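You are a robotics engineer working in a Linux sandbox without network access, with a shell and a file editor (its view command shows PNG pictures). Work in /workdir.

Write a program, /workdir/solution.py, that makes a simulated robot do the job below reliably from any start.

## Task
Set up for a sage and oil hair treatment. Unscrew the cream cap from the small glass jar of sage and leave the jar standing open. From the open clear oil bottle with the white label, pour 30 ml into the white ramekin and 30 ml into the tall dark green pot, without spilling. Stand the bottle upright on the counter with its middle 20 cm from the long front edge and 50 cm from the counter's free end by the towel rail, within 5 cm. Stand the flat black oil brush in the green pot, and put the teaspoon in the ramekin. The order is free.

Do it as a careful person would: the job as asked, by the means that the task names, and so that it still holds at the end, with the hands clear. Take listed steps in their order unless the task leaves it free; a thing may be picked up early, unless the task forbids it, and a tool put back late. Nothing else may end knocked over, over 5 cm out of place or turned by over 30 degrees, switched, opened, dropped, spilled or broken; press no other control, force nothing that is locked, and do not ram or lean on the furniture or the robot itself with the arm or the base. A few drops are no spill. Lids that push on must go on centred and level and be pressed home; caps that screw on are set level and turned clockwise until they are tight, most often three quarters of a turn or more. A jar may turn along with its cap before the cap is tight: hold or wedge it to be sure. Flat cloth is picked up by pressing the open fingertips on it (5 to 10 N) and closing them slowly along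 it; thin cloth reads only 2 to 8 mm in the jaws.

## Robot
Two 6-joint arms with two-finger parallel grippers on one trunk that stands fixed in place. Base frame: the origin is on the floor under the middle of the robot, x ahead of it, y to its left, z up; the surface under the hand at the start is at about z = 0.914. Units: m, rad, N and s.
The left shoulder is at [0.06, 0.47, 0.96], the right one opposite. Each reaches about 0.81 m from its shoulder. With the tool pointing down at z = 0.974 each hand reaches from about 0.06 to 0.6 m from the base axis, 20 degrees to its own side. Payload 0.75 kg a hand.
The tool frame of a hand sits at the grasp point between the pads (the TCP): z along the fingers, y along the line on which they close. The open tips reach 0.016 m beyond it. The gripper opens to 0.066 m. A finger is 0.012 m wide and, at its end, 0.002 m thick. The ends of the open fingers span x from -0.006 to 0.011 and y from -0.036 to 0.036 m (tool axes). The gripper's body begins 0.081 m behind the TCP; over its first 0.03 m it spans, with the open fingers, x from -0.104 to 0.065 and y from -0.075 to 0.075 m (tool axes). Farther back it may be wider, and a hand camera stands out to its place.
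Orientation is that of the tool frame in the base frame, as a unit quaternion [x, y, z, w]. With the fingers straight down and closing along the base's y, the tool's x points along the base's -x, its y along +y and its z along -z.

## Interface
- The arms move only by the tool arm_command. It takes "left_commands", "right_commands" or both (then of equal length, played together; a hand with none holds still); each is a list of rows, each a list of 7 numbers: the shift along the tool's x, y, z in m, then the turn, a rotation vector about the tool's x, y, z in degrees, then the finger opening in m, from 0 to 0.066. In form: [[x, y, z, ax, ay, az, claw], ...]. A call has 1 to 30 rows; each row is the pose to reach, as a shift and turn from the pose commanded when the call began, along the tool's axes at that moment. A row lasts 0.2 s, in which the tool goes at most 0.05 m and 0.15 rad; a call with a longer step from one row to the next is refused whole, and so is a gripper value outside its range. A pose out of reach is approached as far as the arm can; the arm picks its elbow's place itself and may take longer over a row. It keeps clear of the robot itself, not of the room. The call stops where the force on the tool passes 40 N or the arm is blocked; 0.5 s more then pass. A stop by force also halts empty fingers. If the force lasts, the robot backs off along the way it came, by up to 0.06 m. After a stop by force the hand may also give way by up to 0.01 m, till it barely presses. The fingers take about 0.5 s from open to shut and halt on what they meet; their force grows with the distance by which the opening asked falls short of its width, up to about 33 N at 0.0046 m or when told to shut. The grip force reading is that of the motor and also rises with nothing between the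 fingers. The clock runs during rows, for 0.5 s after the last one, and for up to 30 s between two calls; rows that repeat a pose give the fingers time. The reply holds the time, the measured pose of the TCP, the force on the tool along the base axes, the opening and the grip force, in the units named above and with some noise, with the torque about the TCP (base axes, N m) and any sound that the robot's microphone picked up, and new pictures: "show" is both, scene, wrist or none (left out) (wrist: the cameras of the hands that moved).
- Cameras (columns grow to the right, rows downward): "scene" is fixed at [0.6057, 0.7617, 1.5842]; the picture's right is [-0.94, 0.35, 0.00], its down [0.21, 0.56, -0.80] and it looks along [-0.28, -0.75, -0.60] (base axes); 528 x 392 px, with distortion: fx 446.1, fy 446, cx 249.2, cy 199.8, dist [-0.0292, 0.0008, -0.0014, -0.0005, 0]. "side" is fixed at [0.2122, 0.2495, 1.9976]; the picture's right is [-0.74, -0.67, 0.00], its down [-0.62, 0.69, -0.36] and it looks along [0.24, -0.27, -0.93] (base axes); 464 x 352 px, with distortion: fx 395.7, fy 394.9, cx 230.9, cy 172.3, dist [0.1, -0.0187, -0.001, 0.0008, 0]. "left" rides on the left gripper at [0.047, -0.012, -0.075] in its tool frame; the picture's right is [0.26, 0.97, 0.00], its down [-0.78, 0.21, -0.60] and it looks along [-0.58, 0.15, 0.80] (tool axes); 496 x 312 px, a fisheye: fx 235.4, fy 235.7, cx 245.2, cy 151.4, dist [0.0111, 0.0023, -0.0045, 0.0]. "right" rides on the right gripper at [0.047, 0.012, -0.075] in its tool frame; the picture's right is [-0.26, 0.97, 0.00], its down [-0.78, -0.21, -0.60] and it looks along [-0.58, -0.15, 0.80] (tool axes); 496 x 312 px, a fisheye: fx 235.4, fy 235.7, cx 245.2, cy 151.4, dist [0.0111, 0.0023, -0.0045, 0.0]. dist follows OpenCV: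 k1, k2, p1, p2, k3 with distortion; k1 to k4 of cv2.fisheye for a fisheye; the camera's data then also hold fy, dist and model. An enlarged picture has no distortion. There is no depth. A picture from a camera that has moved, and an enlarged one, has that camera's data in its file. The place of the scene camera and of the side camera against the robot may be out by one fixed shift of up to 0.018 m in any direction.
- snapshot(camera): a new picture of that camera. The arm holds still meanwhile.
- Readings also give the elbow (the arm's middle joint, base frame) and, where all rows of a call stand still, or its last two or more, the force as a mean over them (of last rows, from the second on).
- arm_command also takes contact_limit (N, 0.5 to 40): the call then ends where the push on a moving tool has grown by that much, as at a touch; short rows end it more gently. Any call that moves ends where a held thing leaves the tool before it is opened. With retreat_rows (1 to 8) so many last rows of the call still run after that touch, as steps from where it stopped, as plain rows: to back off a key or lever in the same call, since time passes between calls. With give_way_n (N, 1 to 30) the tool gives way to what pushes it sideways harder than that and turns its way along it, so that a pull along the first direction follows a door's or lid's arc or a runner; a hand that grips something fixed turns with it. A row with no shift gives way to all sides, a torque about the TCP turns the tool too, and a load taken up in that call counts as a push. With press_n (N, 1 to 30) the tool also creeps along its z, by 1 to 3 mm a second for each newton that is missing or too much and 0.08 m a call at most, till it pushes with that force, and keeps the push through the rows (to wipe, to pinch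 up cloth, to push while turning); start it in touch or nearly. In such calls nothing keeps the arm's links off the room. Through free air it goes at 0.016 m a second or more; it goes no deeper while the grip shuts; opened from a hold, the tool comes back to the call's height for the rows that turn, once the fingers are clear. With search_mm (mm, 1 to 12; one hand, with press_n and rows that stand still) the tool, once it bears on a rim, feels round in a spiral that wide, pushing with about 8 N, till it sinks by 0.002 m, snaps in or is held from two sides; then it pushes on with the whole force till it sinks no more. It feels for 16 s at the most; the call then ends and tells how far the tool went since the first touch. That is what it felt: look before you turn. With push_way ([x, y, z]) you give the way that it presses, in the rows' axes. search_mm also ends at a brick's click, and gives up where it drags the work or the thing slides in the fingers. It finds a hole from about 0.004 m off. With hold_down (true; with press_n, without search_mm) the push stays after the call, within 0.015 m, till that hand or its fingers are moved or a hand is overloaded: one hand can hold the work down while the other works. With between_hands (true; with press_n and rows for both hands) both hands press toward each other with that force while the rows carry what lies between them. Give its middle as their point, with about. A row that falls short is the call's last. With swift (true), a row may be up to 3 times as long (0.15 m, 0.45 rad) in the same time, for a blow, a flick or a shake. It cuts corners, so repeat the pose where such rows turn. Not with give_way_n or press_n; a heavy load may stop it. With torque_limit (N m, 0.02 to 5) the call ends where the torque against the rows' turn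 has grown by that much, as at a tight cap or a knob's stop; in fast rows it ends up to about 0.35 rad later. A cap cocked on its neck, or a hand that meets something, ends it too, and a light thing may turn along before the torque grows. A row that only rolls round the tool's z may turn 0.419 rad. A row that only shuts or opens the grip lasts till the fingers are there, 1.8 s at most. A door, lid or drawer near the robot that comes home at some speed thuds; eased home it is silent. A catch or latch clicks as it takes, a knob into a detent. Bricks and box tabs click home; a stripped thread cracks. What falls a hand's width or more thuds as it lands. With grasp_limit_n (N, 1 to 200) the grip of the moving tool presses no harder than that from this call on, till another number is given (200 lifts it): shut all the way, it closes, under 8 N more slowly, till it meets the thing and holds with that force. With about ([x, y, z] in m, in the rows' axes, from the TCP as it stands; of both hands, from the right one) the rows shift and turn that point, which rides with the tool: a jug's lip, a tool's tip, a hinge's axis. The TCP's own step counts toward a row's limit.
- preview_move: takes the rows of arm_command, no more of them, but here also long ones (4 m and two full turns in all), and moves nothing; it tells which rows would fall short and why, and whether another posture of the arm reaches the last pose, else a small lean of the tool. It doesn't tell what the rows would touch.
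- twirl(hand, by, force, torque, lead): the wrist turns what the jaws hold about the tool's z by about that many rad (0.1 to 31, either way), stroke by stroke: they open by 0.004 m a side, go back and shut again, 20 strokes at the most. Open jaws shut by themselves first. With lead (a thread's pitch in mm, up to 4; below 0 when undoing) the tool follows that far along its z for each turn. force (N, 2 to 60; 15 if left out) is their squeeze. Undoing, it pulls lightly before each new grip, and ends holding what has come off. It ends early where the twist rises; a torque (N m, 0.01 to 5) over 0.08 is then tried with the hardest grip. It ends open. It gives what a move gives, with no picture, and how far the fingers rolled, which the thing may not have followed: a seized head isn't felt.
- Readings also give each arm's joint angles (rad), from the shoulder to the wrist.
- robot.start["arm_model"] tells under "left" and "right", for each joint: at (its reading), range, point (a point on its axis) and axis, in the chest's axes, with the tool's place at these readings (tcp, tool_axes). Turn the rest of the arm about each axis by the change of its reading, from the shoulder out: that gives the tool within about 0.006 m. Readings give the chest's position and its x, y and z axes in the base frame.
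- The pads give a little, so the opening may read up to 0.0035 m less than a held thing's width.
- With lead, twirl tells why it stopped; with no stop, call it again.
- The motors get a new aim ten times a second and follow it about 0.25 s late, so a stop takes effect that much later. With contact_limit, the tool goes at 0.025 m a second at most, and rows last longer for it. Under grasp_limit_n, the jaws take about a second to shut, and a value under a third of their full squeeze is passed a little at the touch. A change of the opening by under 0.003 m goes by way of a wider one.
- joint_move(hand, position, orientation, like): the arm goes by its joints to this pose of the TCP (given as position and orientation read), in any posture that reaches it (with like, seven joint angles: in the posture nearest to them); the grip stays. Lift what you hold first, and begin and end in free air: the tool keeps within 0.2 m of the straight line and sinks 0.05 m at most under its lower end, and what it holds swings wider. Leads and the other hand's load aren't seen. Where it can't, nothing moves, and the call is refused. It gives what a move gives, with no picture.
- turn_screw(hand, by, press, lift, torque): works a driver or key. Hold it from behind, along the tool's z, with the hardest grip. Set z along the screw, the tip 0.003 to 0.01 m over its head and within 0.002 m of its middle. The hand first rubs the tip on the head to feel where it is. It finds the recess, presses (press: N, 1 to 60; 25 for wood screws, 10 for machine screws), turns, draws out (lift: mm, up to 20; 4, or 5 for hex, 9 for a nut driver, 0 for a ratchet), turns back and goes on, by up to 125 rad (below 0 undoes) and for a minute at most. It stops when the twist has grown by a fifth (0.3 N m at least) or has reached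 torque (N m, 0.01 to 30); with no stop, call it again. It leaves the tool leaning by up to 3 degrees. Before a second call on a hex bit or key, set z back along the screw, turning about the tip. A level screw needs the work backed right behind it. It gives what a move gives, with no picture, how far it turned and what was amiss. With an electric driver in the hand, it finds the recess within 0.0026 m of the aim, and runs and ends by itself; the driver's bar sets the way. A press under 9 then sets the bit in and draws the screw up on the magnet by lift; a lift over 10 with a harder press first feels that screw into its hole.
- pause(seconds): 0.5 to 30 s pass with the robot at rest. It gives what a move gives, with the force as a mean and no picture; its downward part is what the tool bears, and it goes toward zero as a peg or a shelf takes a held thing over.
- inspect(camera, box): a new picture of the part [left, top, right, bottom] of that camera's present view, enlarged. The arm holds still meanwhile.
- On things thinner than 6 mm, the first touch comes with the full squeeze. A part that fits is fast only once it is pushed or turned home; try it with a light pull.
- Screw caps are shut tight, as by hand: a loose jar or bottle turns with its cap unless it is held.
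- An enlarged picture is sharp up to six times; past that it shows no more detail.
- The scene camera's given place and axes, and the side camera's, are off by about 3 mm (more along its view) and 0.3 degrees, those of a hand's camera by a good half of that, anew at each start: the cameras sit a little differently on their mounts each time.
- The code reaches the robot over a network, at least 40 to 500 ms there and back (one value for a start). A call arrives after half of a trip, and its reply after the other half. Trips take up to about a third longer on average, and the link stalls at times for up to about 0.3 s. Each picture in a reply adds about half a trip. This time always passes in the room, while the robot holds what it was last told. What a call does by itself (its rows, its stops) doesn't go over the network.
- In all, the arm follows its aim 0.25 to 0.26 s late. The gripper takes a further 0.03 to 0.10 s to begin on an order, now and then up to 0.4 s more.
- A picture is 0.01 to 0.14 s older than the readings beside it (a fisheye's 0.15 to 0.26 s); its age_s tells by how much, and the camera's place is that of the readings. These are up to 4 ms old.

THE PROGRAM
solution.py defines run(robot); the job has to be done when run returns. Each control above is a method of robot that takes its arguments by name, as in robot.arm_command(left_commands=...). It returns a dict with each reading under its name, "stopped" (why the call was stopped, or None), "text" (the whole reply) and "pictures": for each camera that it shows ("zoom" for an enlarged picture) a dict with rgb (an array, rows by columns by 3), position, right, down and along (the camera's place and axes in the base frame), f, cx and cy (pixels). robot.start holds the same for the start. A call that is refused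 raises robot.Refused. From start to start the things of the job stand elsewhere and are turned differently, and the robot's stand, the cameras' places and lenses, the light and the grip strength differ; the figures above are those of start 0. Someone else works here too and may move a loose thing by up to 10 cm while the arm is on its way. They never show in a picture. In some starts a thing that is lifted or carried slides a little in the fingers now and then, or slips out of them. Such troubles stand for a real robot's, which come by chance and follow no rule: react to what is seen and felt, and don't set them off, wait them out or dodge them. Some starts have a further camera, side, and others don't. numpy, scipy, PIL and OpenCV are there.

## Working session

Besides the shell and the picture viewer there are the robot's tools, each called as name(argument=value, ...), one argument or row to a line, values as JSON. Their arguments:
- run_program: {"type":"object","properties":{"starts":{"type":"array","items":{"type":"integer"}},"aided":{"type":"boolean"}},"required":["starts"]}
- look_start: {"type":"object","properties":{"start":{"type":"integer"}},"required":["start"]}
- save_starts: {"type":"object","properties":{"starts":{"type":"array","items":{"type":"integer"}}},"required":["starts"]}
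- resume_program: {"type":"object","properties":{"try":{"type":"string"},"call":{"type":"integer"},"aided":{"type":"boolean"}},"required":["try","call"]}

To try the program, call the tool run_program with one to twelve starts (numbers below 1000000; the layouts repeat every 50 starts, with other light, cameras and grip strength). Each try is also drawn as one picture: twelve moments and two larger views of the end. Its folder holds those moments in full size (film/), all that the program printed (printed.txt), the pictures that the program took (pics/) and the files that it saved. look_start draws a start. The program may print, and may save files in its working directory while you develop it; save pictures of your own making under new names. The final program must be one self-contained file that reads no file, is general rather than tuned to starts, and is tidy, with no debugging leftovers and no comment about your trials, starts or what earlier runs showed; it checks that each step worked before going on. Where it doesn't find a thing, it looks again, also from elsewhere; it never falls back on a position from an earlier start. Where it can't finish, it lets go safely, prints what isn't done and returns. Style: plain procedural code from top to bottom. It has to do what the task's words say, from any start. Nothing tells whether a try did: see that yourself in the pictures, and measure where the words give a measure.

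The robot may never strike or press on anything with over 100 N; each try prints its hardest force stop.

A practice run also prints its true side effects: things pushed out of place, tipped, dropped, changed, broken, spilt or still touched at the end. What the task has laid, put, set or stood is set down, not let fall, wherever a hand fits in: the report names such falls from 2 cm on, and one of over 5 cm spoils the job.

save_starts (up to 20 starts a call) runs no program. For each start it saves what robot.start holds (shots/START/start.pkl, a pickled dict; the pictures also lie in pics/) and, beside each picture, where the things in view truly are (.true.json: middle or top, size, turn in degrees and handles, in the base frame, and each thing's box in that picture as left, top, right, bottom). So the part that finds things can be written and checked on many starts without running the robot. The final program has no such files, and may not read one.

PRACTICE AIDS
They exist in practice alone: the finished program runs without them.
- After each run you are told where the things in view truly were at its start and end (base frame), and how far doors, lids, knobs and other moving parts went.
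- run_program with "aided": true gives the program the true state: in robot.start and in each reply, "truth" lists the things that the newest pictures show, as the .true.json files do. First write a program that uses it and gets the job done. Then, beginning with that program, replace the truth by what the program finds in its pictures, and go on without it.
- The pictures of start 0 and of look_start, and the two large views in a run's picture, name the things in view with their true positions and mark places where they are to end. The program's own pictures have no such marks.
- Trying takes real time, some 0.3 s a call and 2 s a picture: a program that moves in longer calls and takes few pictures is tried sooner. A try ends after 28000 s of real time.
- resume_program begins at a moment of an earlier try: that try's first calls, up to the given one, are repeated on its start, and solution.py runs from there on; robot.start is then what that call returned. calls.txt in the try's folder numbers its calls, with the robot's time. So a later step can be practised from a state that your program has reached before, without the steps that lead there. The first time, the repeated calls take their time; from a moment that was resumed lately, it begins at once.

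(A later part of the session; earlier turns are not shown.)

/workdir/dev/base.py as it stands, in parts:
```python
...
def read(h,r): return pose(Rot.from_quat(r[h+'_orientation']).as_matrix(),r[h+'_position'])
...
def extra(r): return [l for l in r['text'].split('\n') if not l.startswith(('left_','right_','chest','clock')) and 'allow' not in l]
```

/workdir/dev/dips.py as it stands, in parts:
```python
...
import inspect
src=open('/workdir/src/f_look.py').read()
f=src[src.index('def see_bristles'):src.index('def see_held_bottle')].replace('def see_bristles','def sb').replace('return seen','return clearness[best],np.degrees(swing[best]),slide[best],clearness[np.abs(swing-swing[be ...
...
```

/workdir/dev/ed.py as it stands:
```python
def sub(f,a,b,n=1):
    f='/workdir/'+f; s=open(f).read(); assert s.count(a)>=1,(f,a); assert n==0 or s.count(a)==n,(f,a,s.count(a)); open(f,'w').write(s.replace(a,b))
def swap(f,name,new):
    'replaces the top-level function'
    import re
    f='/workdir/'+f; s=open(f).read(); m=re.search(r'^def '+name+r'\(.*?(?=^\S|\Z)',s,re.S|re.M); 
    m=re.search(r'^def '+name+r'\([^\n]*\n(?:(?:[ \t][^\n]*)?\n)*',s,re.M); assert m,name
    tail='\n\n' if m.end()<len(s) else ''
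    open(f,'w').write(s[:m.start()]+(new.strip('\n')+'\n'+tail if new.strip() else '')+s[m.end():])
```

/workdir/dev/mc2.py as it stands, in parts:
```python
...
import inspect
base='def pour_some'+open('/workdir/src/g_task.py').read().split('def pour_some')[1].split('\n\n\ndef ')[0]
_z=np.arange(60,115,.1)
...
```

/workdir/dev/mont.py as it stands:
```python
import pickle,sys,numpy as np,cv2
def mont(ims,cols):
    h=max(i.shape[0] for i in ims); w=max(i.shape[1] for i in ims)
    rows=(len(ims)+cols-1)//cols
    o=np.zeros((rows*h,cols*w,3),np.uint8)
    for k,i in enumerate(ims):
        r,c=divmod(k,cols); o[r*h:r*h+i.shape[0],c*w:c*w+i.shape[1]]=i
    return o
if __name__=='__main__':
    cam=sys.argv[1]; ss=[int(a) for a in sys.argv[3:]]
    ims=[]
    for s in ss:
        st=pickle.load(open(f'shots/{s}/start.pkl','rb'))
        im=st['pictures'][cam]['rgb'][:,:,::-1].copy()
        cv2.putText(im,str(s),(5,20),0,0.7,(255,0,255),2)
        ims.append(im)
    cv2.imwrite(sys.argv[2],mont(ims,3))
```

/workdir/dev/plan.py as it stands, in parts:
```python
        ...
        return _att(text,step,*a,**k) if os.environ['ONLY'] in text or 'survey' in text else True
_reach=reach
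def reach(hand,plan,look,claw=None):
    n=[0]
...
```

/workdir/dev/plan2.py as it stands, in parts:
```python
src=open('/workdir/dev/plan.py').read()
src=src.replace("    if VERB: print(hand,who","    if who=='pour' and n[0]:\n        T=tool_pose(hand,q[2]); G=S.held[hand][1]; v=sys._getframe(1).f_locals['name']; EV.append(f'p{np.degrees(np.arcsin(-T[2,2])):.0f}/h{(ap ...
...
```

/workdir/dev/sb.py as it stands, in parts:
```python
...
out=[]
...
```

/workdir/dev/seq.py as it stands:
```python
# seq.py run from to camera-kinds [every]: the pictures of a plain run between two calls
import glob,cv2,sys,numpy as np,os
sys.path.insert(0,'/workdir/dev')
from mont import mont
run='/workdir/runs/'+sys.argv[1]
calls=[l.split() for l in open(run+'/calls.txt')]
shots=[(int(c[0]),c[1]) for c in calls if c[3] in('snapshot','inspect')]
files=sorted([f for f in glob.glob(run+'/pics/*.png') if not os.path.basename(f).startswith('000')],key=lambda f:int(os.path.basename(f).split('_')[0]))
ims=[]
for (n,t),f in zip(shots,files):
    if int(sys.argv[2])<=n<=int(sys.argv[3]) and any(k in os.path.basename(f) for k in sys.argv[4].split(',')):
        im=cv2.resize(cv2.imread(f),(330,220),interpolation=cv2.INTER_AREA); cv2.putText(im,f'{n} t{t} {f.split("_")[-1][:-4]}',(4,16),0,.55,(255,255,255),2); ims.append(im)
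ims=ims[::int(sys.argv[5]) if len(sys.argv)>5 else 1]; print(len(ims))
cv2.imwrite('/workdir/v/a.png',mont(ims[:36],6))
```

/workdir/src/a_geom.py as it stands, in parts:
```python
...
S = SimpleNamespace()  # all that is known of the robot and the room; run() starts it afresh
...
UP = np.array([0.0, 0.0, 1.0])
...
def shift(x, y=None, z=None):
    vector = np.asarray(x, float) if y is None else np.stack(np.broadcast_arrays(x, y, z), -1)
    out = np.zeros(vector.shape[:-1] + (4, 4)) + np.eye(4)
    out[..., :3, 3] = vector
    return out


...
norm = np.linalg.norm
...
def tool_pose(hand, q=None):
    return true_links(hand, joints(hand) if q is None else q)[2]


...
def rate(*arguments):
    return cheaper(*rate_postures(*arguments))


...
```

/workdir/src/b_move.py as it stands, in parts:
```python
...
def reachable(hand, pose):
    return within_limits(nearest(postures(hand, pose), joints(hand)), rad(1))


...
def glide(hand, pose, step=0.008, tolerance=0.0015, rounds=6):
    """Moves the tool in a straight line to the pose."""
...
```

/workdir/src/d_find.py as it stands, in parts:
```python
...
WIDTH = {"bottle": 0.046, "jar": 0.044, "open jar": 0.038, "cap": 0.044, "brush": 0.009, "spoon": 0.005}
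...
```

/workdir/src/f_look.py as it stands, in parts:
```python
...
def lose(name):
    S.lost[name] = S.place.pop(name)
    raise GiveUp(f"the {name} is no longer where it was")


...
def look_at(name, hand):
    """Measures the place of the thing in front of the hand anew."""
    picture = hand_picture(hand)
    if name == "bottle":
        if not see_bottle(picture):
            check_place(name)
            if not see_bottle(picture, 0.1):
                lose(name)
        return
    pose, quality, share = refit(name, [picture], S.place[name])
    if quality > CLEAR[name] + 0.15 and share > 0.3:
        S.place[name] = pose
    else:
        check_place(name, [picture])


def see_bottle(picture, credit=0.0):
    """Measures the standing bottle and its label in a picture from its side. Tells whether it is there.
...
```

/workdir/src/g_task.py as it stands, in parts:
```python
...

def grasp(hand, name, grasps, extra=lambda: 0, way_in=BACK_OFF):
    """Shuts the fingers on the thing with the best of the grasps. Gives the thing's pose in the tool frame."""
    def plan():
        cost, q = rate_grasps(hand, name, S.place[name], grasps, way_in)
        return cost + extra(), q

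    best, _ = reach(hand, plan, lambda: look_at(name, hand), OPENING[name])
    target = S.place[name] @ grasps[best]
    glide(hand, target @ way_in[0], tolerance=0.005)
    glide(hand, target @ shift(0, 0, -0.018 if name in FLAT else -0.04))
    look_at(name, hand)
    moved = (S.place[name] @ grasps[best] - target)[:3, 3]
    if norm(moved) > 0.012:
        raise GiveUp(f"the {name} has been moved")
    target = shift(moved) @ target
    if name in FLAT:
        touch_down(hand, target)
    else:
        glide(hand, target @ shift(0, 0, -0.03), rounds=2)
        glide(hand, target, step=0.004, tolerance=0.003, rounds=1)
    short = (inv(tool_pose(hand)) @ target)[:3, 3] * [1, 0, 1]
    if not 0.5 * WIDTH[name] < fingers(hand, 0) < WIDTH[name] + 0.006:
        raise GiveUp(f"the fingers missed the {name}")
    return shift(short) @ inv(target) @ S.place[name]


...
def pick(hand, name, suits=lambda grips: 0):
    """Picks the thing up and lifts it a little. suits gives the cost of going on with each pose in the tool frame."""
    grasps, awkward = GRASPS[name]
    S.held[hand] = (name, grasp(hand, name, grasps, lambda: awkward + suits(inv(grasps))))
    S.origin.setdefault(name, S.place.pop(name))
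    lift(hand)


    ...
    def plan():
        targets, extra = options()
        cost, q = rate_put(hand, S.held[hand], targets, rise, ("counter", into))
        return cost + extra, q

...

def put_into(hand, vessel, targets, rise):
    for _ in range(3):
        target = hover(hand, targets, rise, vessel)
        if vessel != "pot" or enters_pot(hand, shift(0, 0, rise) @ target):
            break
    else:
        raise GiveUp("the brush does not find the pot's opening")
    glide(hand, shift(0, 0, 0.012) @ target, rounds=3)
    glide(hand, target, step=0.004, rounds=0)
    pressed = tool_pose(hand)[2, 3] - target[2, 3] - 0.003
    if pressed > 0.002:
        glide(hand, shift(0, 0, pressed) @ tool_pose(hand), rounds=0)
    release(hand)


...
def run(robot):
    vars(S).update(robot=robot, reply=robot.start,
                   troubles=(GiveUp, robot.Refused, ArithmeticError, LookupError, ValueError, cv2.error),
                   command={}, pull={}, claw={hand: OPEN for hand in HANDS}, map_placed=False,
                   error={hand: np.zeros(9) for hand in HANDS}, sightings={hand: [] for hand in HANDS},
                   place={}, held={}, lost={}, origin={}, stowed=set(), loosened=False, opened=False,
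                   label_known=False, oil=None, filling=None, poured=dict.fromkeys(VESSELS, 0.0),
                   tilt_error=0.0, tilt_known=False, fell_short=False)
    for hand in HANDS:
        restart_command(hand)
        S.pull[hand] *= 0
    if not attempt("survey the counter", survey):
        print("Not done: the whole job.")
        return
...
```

View /workdir/v/g1.png

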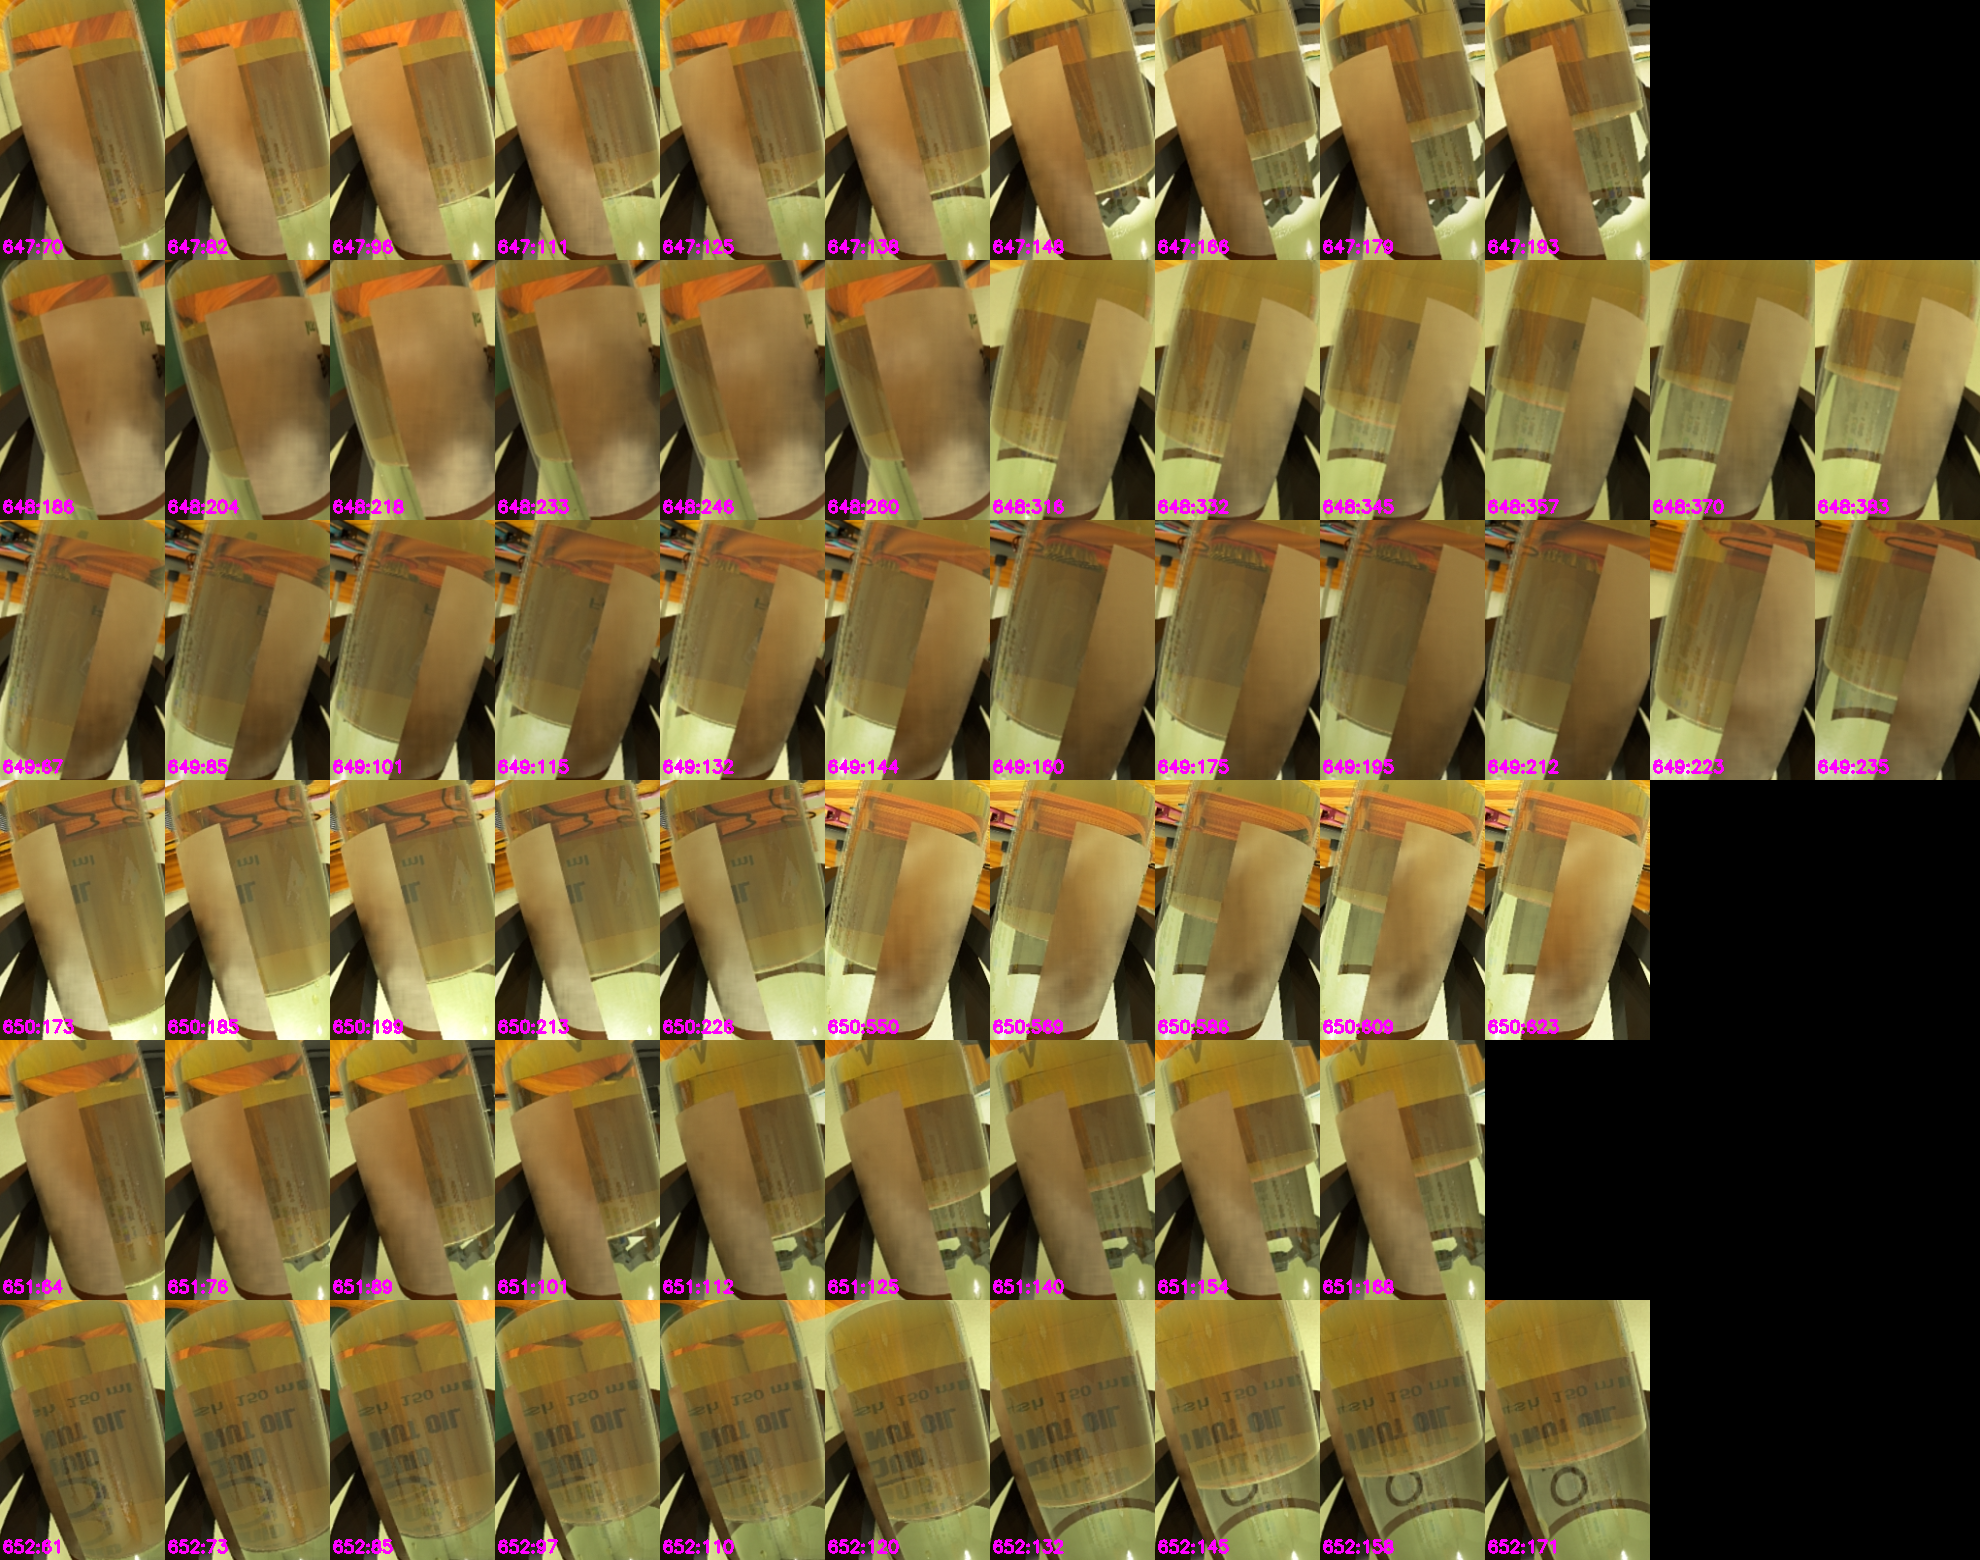

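```bash
cd /workdir && python3 - <<'E'
import cv2,sys
sys.path.insert(0,'/workdir/dev')
from mont import mont
ims=[]
for n in '238_right 248_right 252_right 253_zoom 254_zoom 265_zoom 266_zoom 473_zoom 474_zoom'.split():
    im=cv2.imread(f'/workdir/runs/037_start652/pics/{n}.png'); im=cv2.resize(im,(640,440),interpolation=cv2.INTER_CUBIC); cv2.putText(im,n,(4,20),0,.7,(255,255,255),2); ims.append(im)
cv2.imwrite('/workdir/v/a.png',mont(ims,3))
E
sed -n 203,232p runs/037_start652/calls.txt | tr '\n' ';'; grep -n "RESTING\s*=\|LEANING_CLEAR\s*=" -B2 -A2 src/*.py; grep -n '"spoon": np.array' -B3 -A4 src/*.py; grep -n "^ROUND\|^HEIGHT" -A6 src/*.py | head -30
```

```text
203 333.2 s snapshot;204 336.1 s arm_command;205 338.4 s arm_command;206 338.6 s snapshot;207 340.4 s arm_command;208 341.3 s arm_command;209 342.1 s arm_command;210 343.4 s arm_command;211 345.6 s arm_command;212 346.6 s arm_command;213 347.6 s arm_command;214 348.5 s arm_command;215 348.6 s snapshot;216 349.0 s snapshot;217 349.2 s snapshot;218 353.6 s arm_command;219 353.8 s snapshot;220 354.1 s inspect;221 354.3 s inspect;222 355.2 s arm_command;223 356.1 s arm_command;224 356.9 s arm_command;225 358.8 s arm_command;226 359.6 s arm_command;227 361.1 s arm_command;228 363.2 s arm_command;229 365.8 s arm_command;230 370.6 s arm_command;231 370.7 s inspect;232 371.0 s inspect;src/d_find.py-34-
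src/d_find.py-35-# How they rest in their vessels: the x that lies on the rim, possible slopes in degrees, how far the end may slide.
src/d_find.py:36:RESTING = {"brush": (-0.003, (64, 68, 72, 76, 80), 0.085), "spoon": (-0.012, (14, 20, 26, 32), 0.03)}
src/d_find.py:37:LEANING_CLEAR = {"brush": 0.6, "spoon": 0.45}
src/d_find.py-38-
src/d_find.py-39-
src/d_find.py-26-    "brush": np.array([(-0.1, 0, 0.005, DARK), (-0.1, 0.0055, 0.005, DARK), (0.045, 0.0055, 0.005, DARK),
src/d_find.py-27-                       (0.045, 0.0178, 0.005, DARK), (0.075, 0.0178, 0.005, SOLID), (0.1, 0.0175, 0.005, SOLID),
src/d_find.py-28-                       (0.1, 0, 0.005, SOLID)]),
src/d_find.py:29:    "spoon": np.array([(x, width, z, SOLID) for x, width, z in (
src/d_find.py-30-        (-0.07, 0, 0.002), (-0.066, 0.0047, 0.002), (-0.045, 0.0043, 0.005), (0.015, 0.002, 0.013),
src/d_find.py-31-        (0.023, 0.004, 0.011), (0.031, 0.0115, 0.01), (0.044, 0.0145, 0.009), (0.057, 0.012, 0.009),
src/d_find.py-32-        (0.066, 0.007, 0.009), (0.07, 0, 0.009))]),
src/d_find.py-33-}
src/d_find.py:10:ROUND = {
src/d_find.py-11-    "ramekin": [(0.045, 0.038, 0.046, None, PALE, PALE), (0.0425, 0.002, 0.036, SOLID, SOLID, None)],
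src/d_find.py-12-    "pot": [(0.0325, 0.072, 0.099, None, DARK, GREEN), (0.0312, 0.036, 0.068, None, DARK, None),
src/d_find.py-13-            (0.0301, 0.001, 0.032, DARK, DARK, None)],
src/d_find.py-14-    "jar": [(0.023, JAR_TOP - CAP_HEIGHT, JAR_TOP, None, SOLID, PALE), (0.0199, 0.002, 0.055, None, SOLID, None)],
src/d_find.py-15-    "open jar": [(0.0199, 0.002, 0.072, SOLID, SOLID, SOLID)],
src/d_find.py-16-    "cap": [(0.023, 0.0, CAP_HEIGHT, None, SOLID, PALE)],
--
src/d_find.py:19:HEIGHT = {"ramekin": 0.046, "pot": 0.1, "jar": JAR_TOP, "open jar": 0.094, "cap": CAP_HEIGHT, "bottle": BOTTLE_TOP}
src/d_find.py-20-
src/d_find.py-21-CLEAR = {"ramekin": 0.55, "pot": 0.45, "jar": 0.5, "open jar": 0.5, "cap": 0.5, "bottle": 0.5, "brush": 0.5, "spoon": 0.45}
src/d_find.py-22-WIDTH = {"bottle": 0.046, "jar": 0.044, "open jar": 0.038, "cap": 0.044, "brush": 0.009, "spoon": 0.005}
src/d_find.py-23-
src/d_find.py-24-# Flat things, as stations along their length: x, half width, height, colour up to the next station.
src/d_find.py-25-FLAT = {
```

View /workdir/v/a.png

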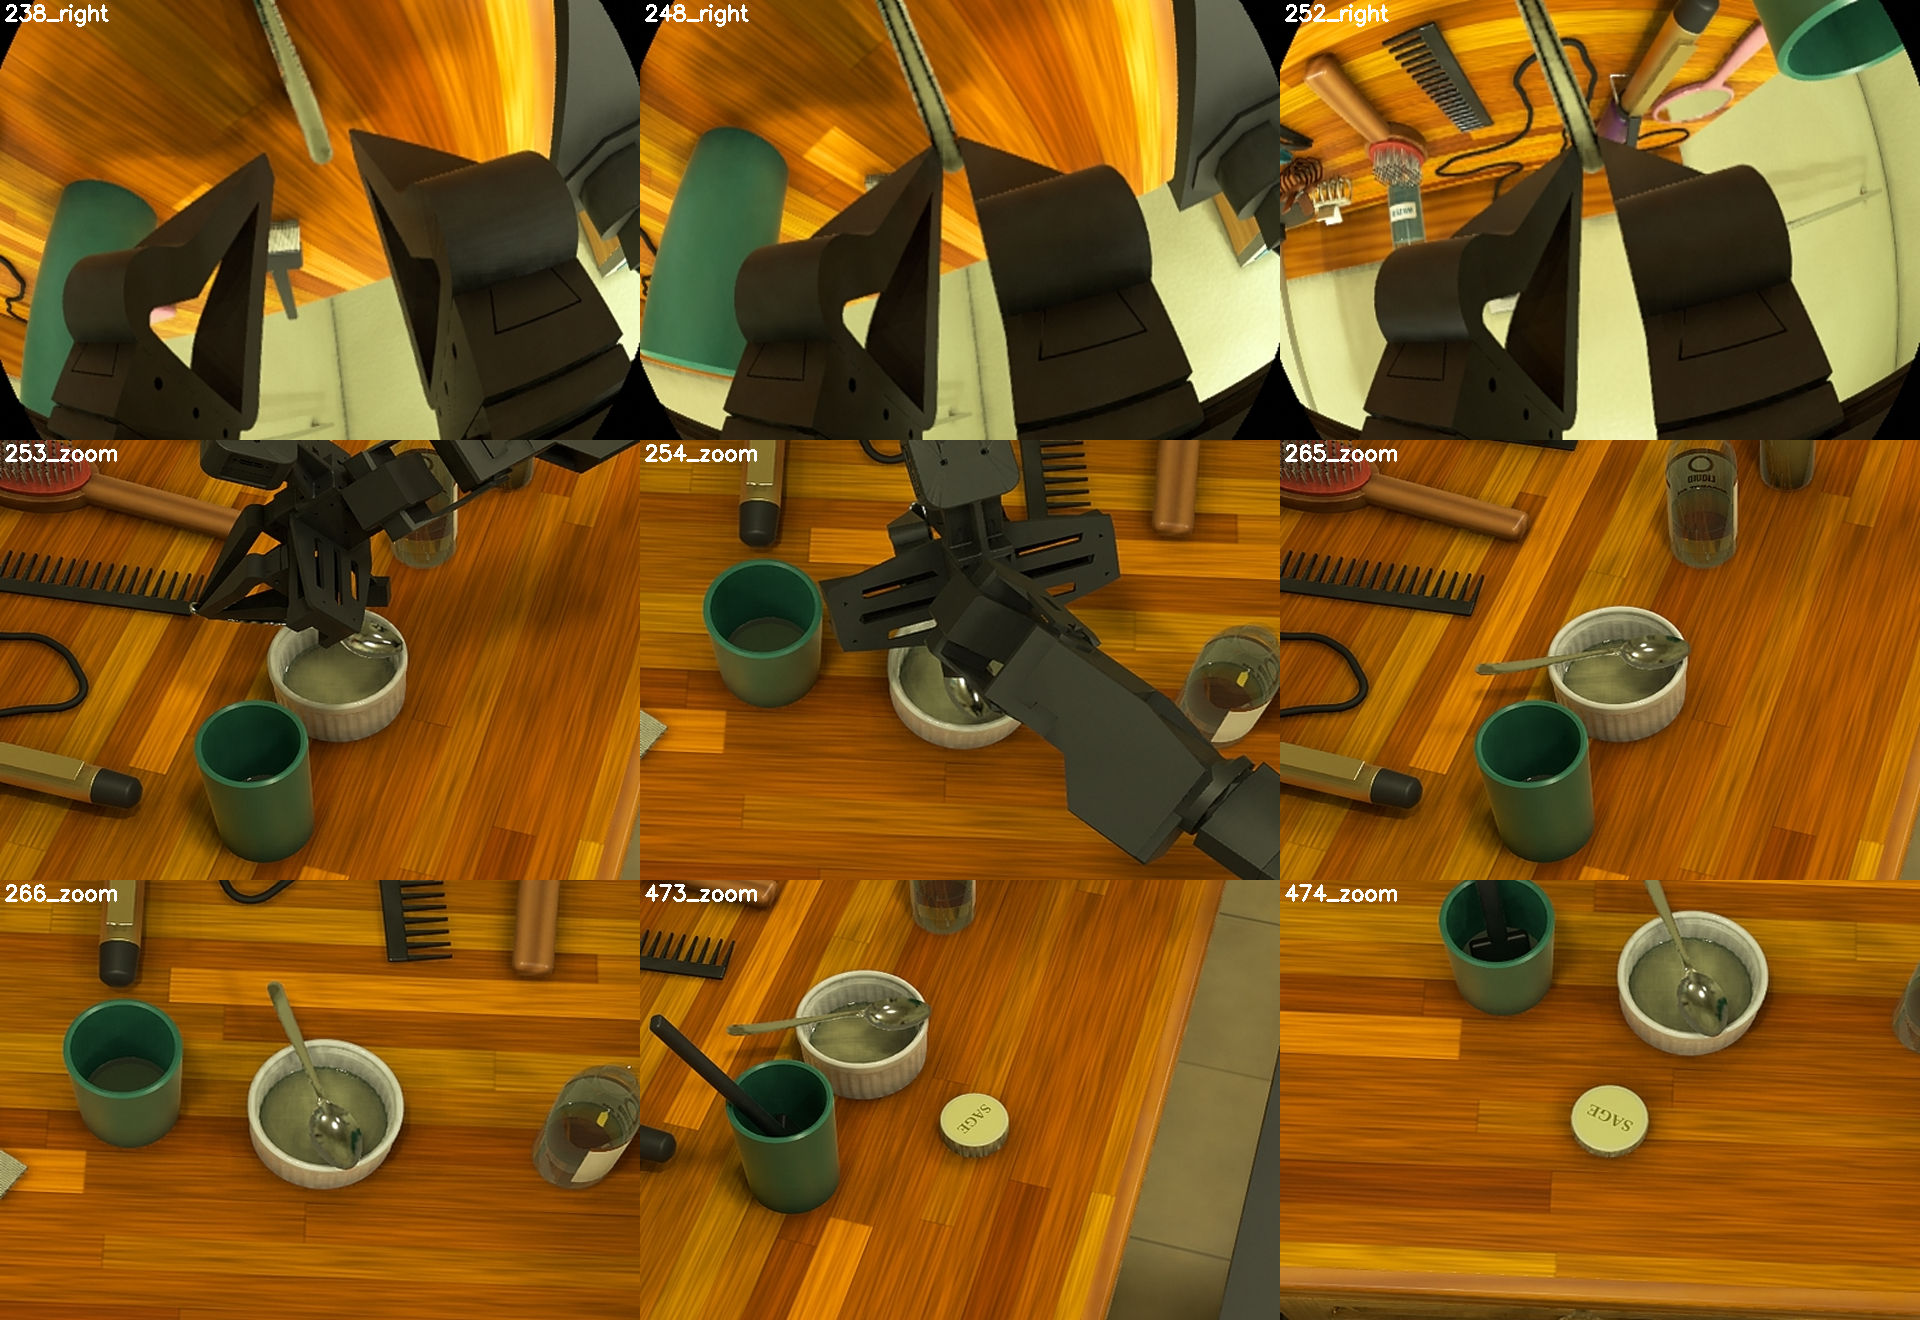

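```bash
cd /workdir && python3 dev/seq.py 037_start650 30 172 left,right; grep -n "^def rate_postures" -A32 src/b_move.py; grep -n "^def rate(" -A8 src/b_move.py; grep -n "^def cheaper" -A8 src/b_move.py
```

```text
21
```

View /workdir/v/a.png

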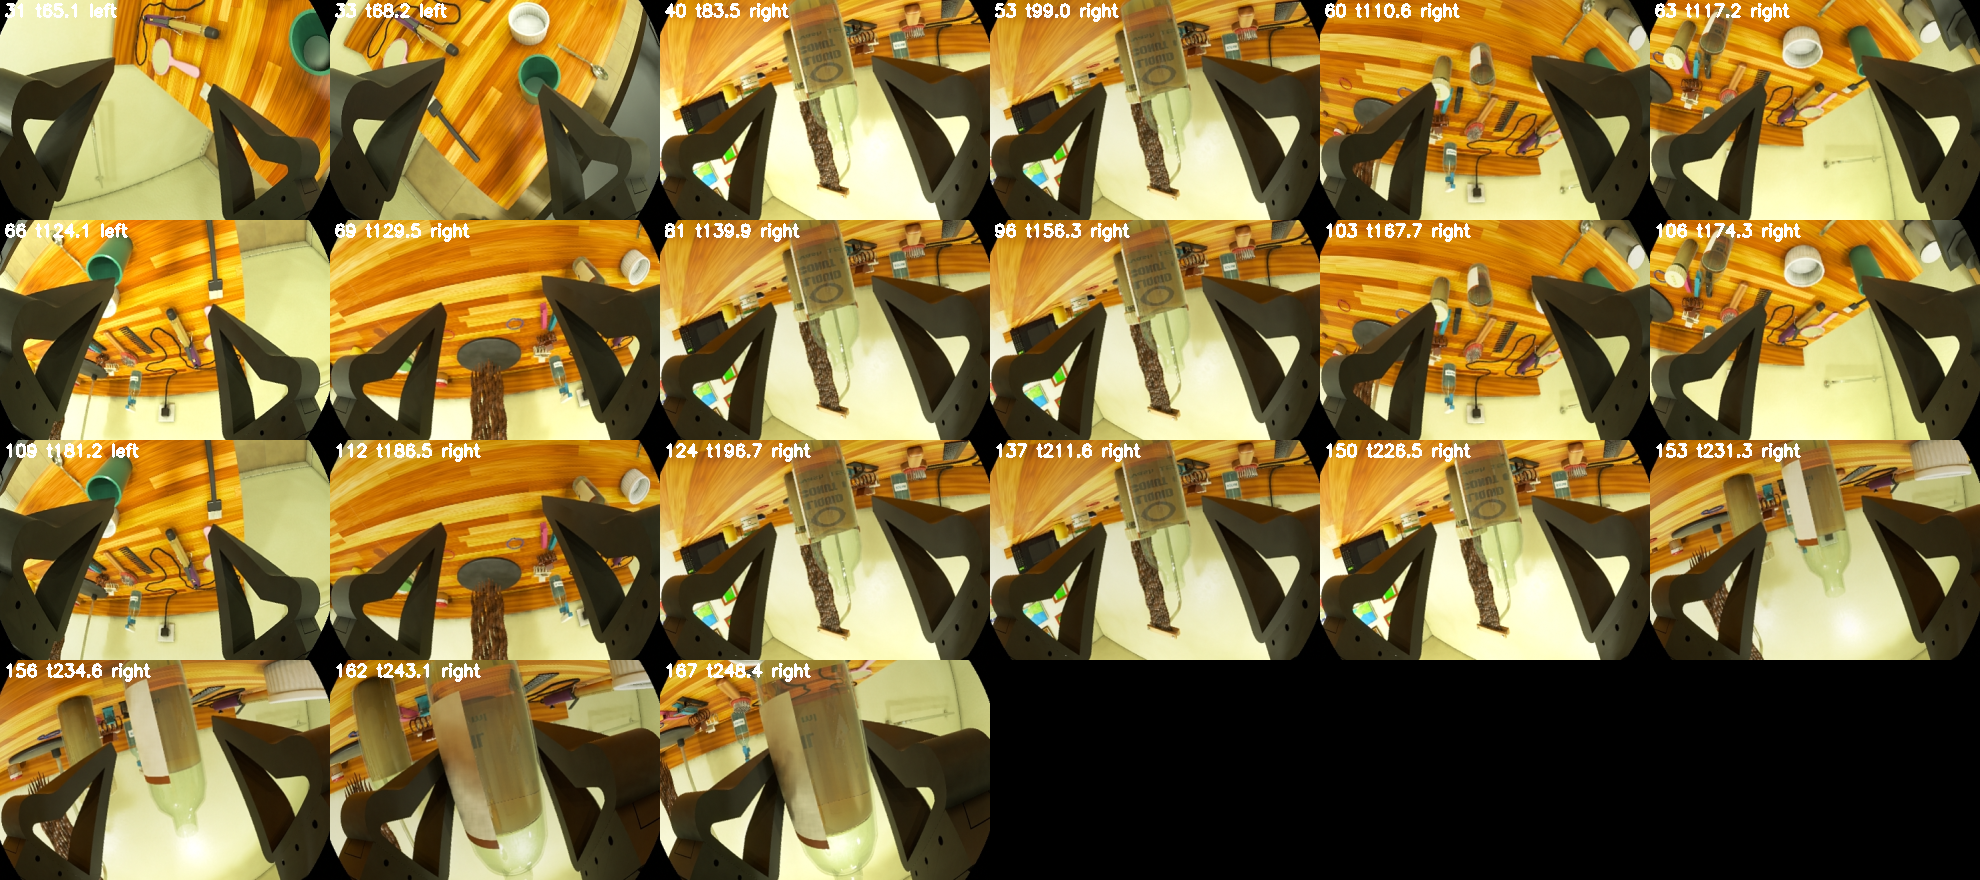

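View /workdir/v/g2.png

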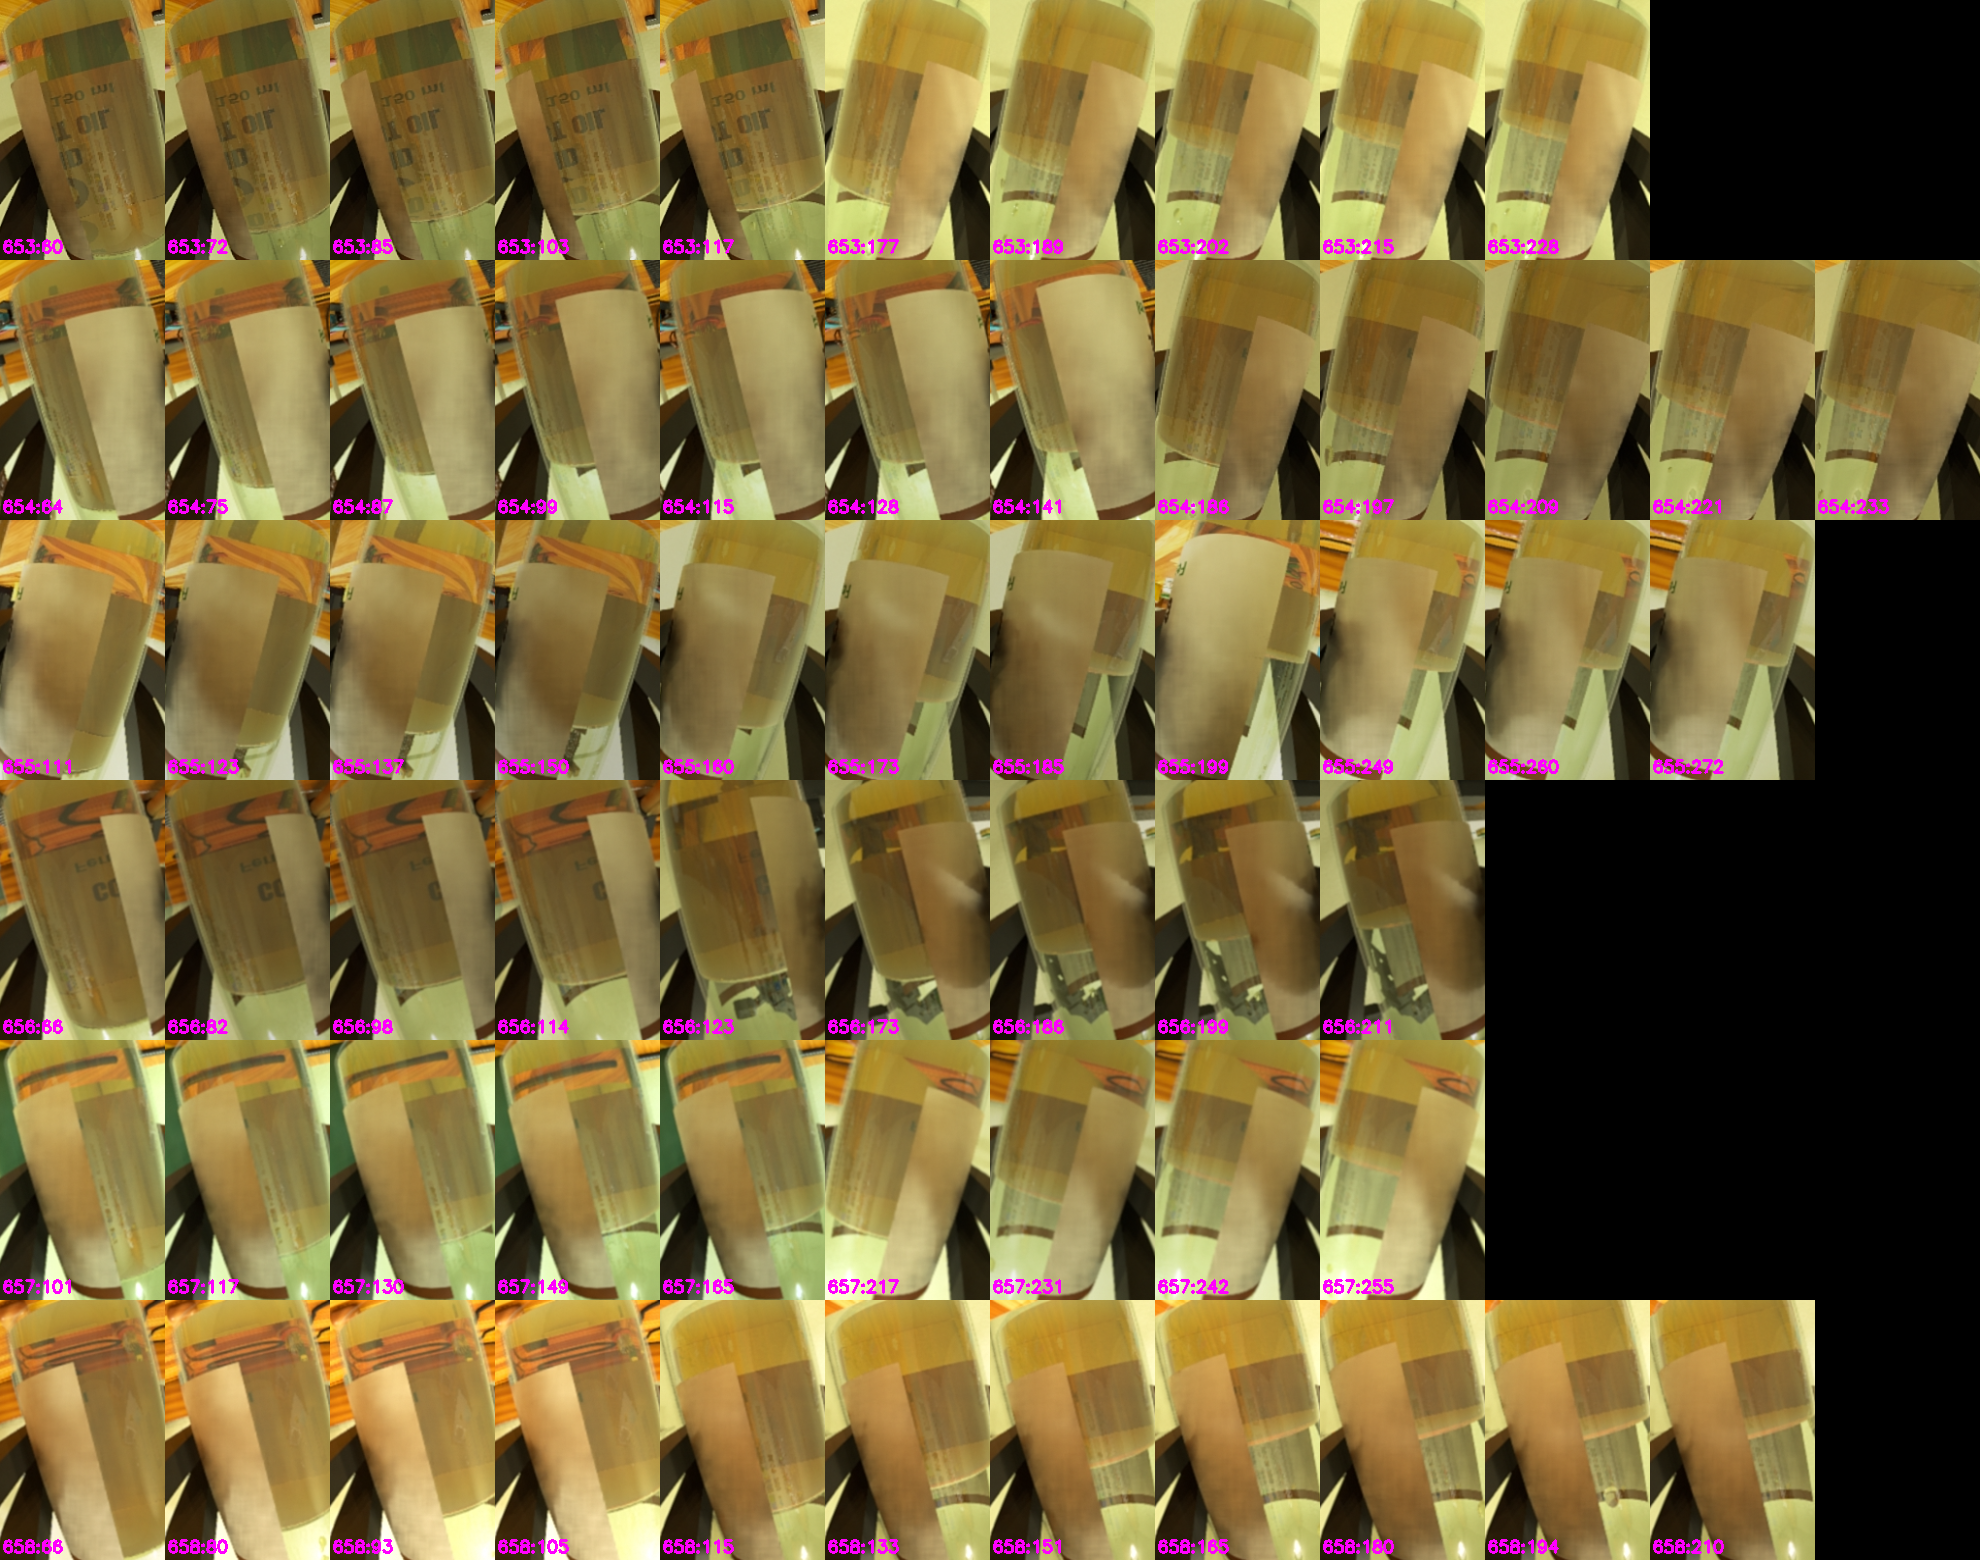

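```bash
cd /workdir && export OMP_NUM_THREADS=1 OPENBLAS_NUM_THREADS=1; grep -n "^def rate_postures" -A24 src/*.py | cut -d- -f3- ; grep -n "^def rate(" -A4 src/*.py; python3 - <<'E'
exec(open('/workdir/dev/ed.py').read())
sub('src/f_look.py','''            if not see_bottle(picture, 0.1):
                lose(name)
''','''            if not see_bottle(picture, 0.1):
                S.blind.append(tool_pose(hand))
                lose(name)
''')
sub('src/g_task.py','''def grasp(hand, name, grasps, extra''','''def blind_cost(tools):
    """The cost of coming to these tool poses from a side from which a hand's camera could not make the thing out."""
    return sum(3 * ((tools[:, :3, 2] @ blind[:3, 2] > 0.92) & (norm(tools[:, :3, 3] - blind[:3, 3], axis=1) < 0.1))
               for blind in S.blind)


def grasp(hand, name, grasps, extra''')
sub('src/g_task.py','''        return cost + extra(), q
''','''        return cost + extra() + blind_cost(S.place[name] @ grasps), q
''')
sub('src/g_task.py','''    S.origin.setdefault(name, S.place.pop(name))
''','''    S.origin.setdefault(name, S.place.pop(name))
    S.blind.clear()
''')
sub('src/g_task.py','place={}, held={}, lost={}, origin={},','place={}, held={}, lost={}, blind=[], origin={},')
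sub('src/g_task.py','''def put_into(hand, vessel, targets, rise):
''','''def enter_ramekin(hand, target, rise):
    """Lowers the spoon's tip past the rim near the ramekin's middle, where there is room, lest it catch on the far side."""
    ahead = (target @ S.held[hand][1])[:3, 0] * [1, 1, 0]
    for back in (0.014, 0.007):
        poses = shift(np.outer([rise, 0.02], UP) - back * ahead / norm(ahead)) @ target
        cost = rate(hand, poses[None], WIDTH["spoon"], S.held[hand], ("counter", "ramekin"))[0][0]
        if cost < 8 and all(reachable(hand, pose) for pose in poses):
            for pose in poses:
                glide(hand, pose, step=0.005, tolerance=0.003, rounds=2)
            return


def put_into(hand, vessel, targets, rise):
''')
sub('src/g_task.py','''    glide(hand, shift(0, 0, 0.012) @ target, rounds=3)
''','''    if vessel == "ramekin":
        enter_ramekin(hand, target, rise)
    glide(hand, shift(0, 0, 0.012) @ target, rounds=3)
''')
s=open('/workdir/dev/plan.py').read().replace("_reach=reach\n","""_enter=enter_ramekin
def enter_ramekin(hand,target,rise):
    a=tool_pose(hand); _enter(hand,target,rise); EV.append(f'BACK{norm((tool_pose(hand)-a)[:2,3])*1e3:.0f}')
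_reach=reach
""",1); open('/workdir/dev/plan3.py','w').write(s)
E
(ONLY=spoon timeout 70 python3 dev/plan3.py 0 24 > v/o1.txt 2>&1 & ONLY=spoon timeout 70 python3 dev/plan3.py 25 49 > v/o2.txt 2>&1; wait); cat v/o1.txt v/o2.txt | cut -c1-110
```

```text
src/a_geom.py:223:def rate_postures(hand, poses, gap, load=None, touch=()):
    """The cost of each option, which is a run of tool poses, in both wrist postures, and the readings for them."""
    q = postures(hand, poses)
    cost = strain(q).max(-1) + 4 * np.maximum(0, np.abs(np.diff(q, axis=-2)).max((-1, -2), initial=0) - 0.6)
    cost += 0.05 * np.abs(q[..., 0, :] - joints(hand)).sum(-1)
    usable = cost < 10
    room = in_parts(lambda runs: clearance(hand, runs, gap, load, touch).min(-1), q[usable], 6000)
    cost[usable] += np.where(room > 0.002, (np.maximum(0, 0.025 - room) / 0.01) ** 2, np.inf)
    cost[~usable] = np.inf
    return cost, q


def cheaper(cost, q):
    return cost.min(0), np.where((cost[0] <= cost[1])[:, None, None], q[0], q[1])


def rate(*arguments):
    return cheaper(*rate_postures(*arguments))


def between(qa, qb, step=0.04):
    """Postures from qa to qb. While the wrist passes through straight, the other joints rest."""
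    corners = [qa, qb]
    if qa[4] * qb[4] < 0:
        middle = qa + (qb - qa) * qa[4] / (qa[4] - qb[4])
src/a_geom.py:239:def rate(*arguments):
src/a_geom.py-240-    return cheaper(*rate_postures(*arguments))
src/a_geom.py-241-
src/a_geom.py-242-
src/a_geom.py-243-def between(qa, qb, step=0.04):
0 36s 14c Rg_spoon:1.0 Rstow:0.4 BACK14 Poured, by the level in the bottle: 0.0 ml into the ramekin, 0.0 ml in
1 36s 17c Rg_spoon:0.6 Rstow:0.4 BACK14 Poured, by the level in the bottle: 0.0 ml into the ramekin, 0.0 ml in
2 32s 18c Rg_spoon:2.2 Rstow:0.1 BACK14 Poured, by the level in the bottle: 0.0 ml into the ramekin, 0.0 ml in
3 32s 7c Rg_spoon:2.7 Rstow:2.4 BACK14 Poured, by the level in the bottle: 0.0 ml into the ramekin, 0.0 ml int
25 32s 9c Lg_spoon:2.8 Lstow:2.1 BACK14 Poured, by the level in the bottle: 0.0 ml into the ramekin, 0.0 ml in
26 31s 14c Rg_spoon:0.9 Rstow:0.7 BACK14 Poured, by the level in the bottle: 0.0 ml into the ramekin, 0.0 ml i
27 33s 9c Lg_spoon:2.7 Lstow:2.4 BACK14 Poured, by the level in the bottle: 0.0 ml into the ramekin, 0.0 ml in
28 31s 14c Rg_spoon:0.9 Rstow:0.7 BACK14 Poured, by the level in the bottle: 0.0 ml into the ramekin, 0.0 ml i
29 33s 5c Rg_spoon:5.8 Rstow:2.5 BACK14 Poured, by the level in the bottle: 0.0 ml into the ramekin, 0.0 ml in
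30 35s 19c Lg_spoon:0.2 Lstow:0.1 BACK14 Poured, by the level in the bottle: 0.0 ml into the ramekin, 0.0 ml i
```

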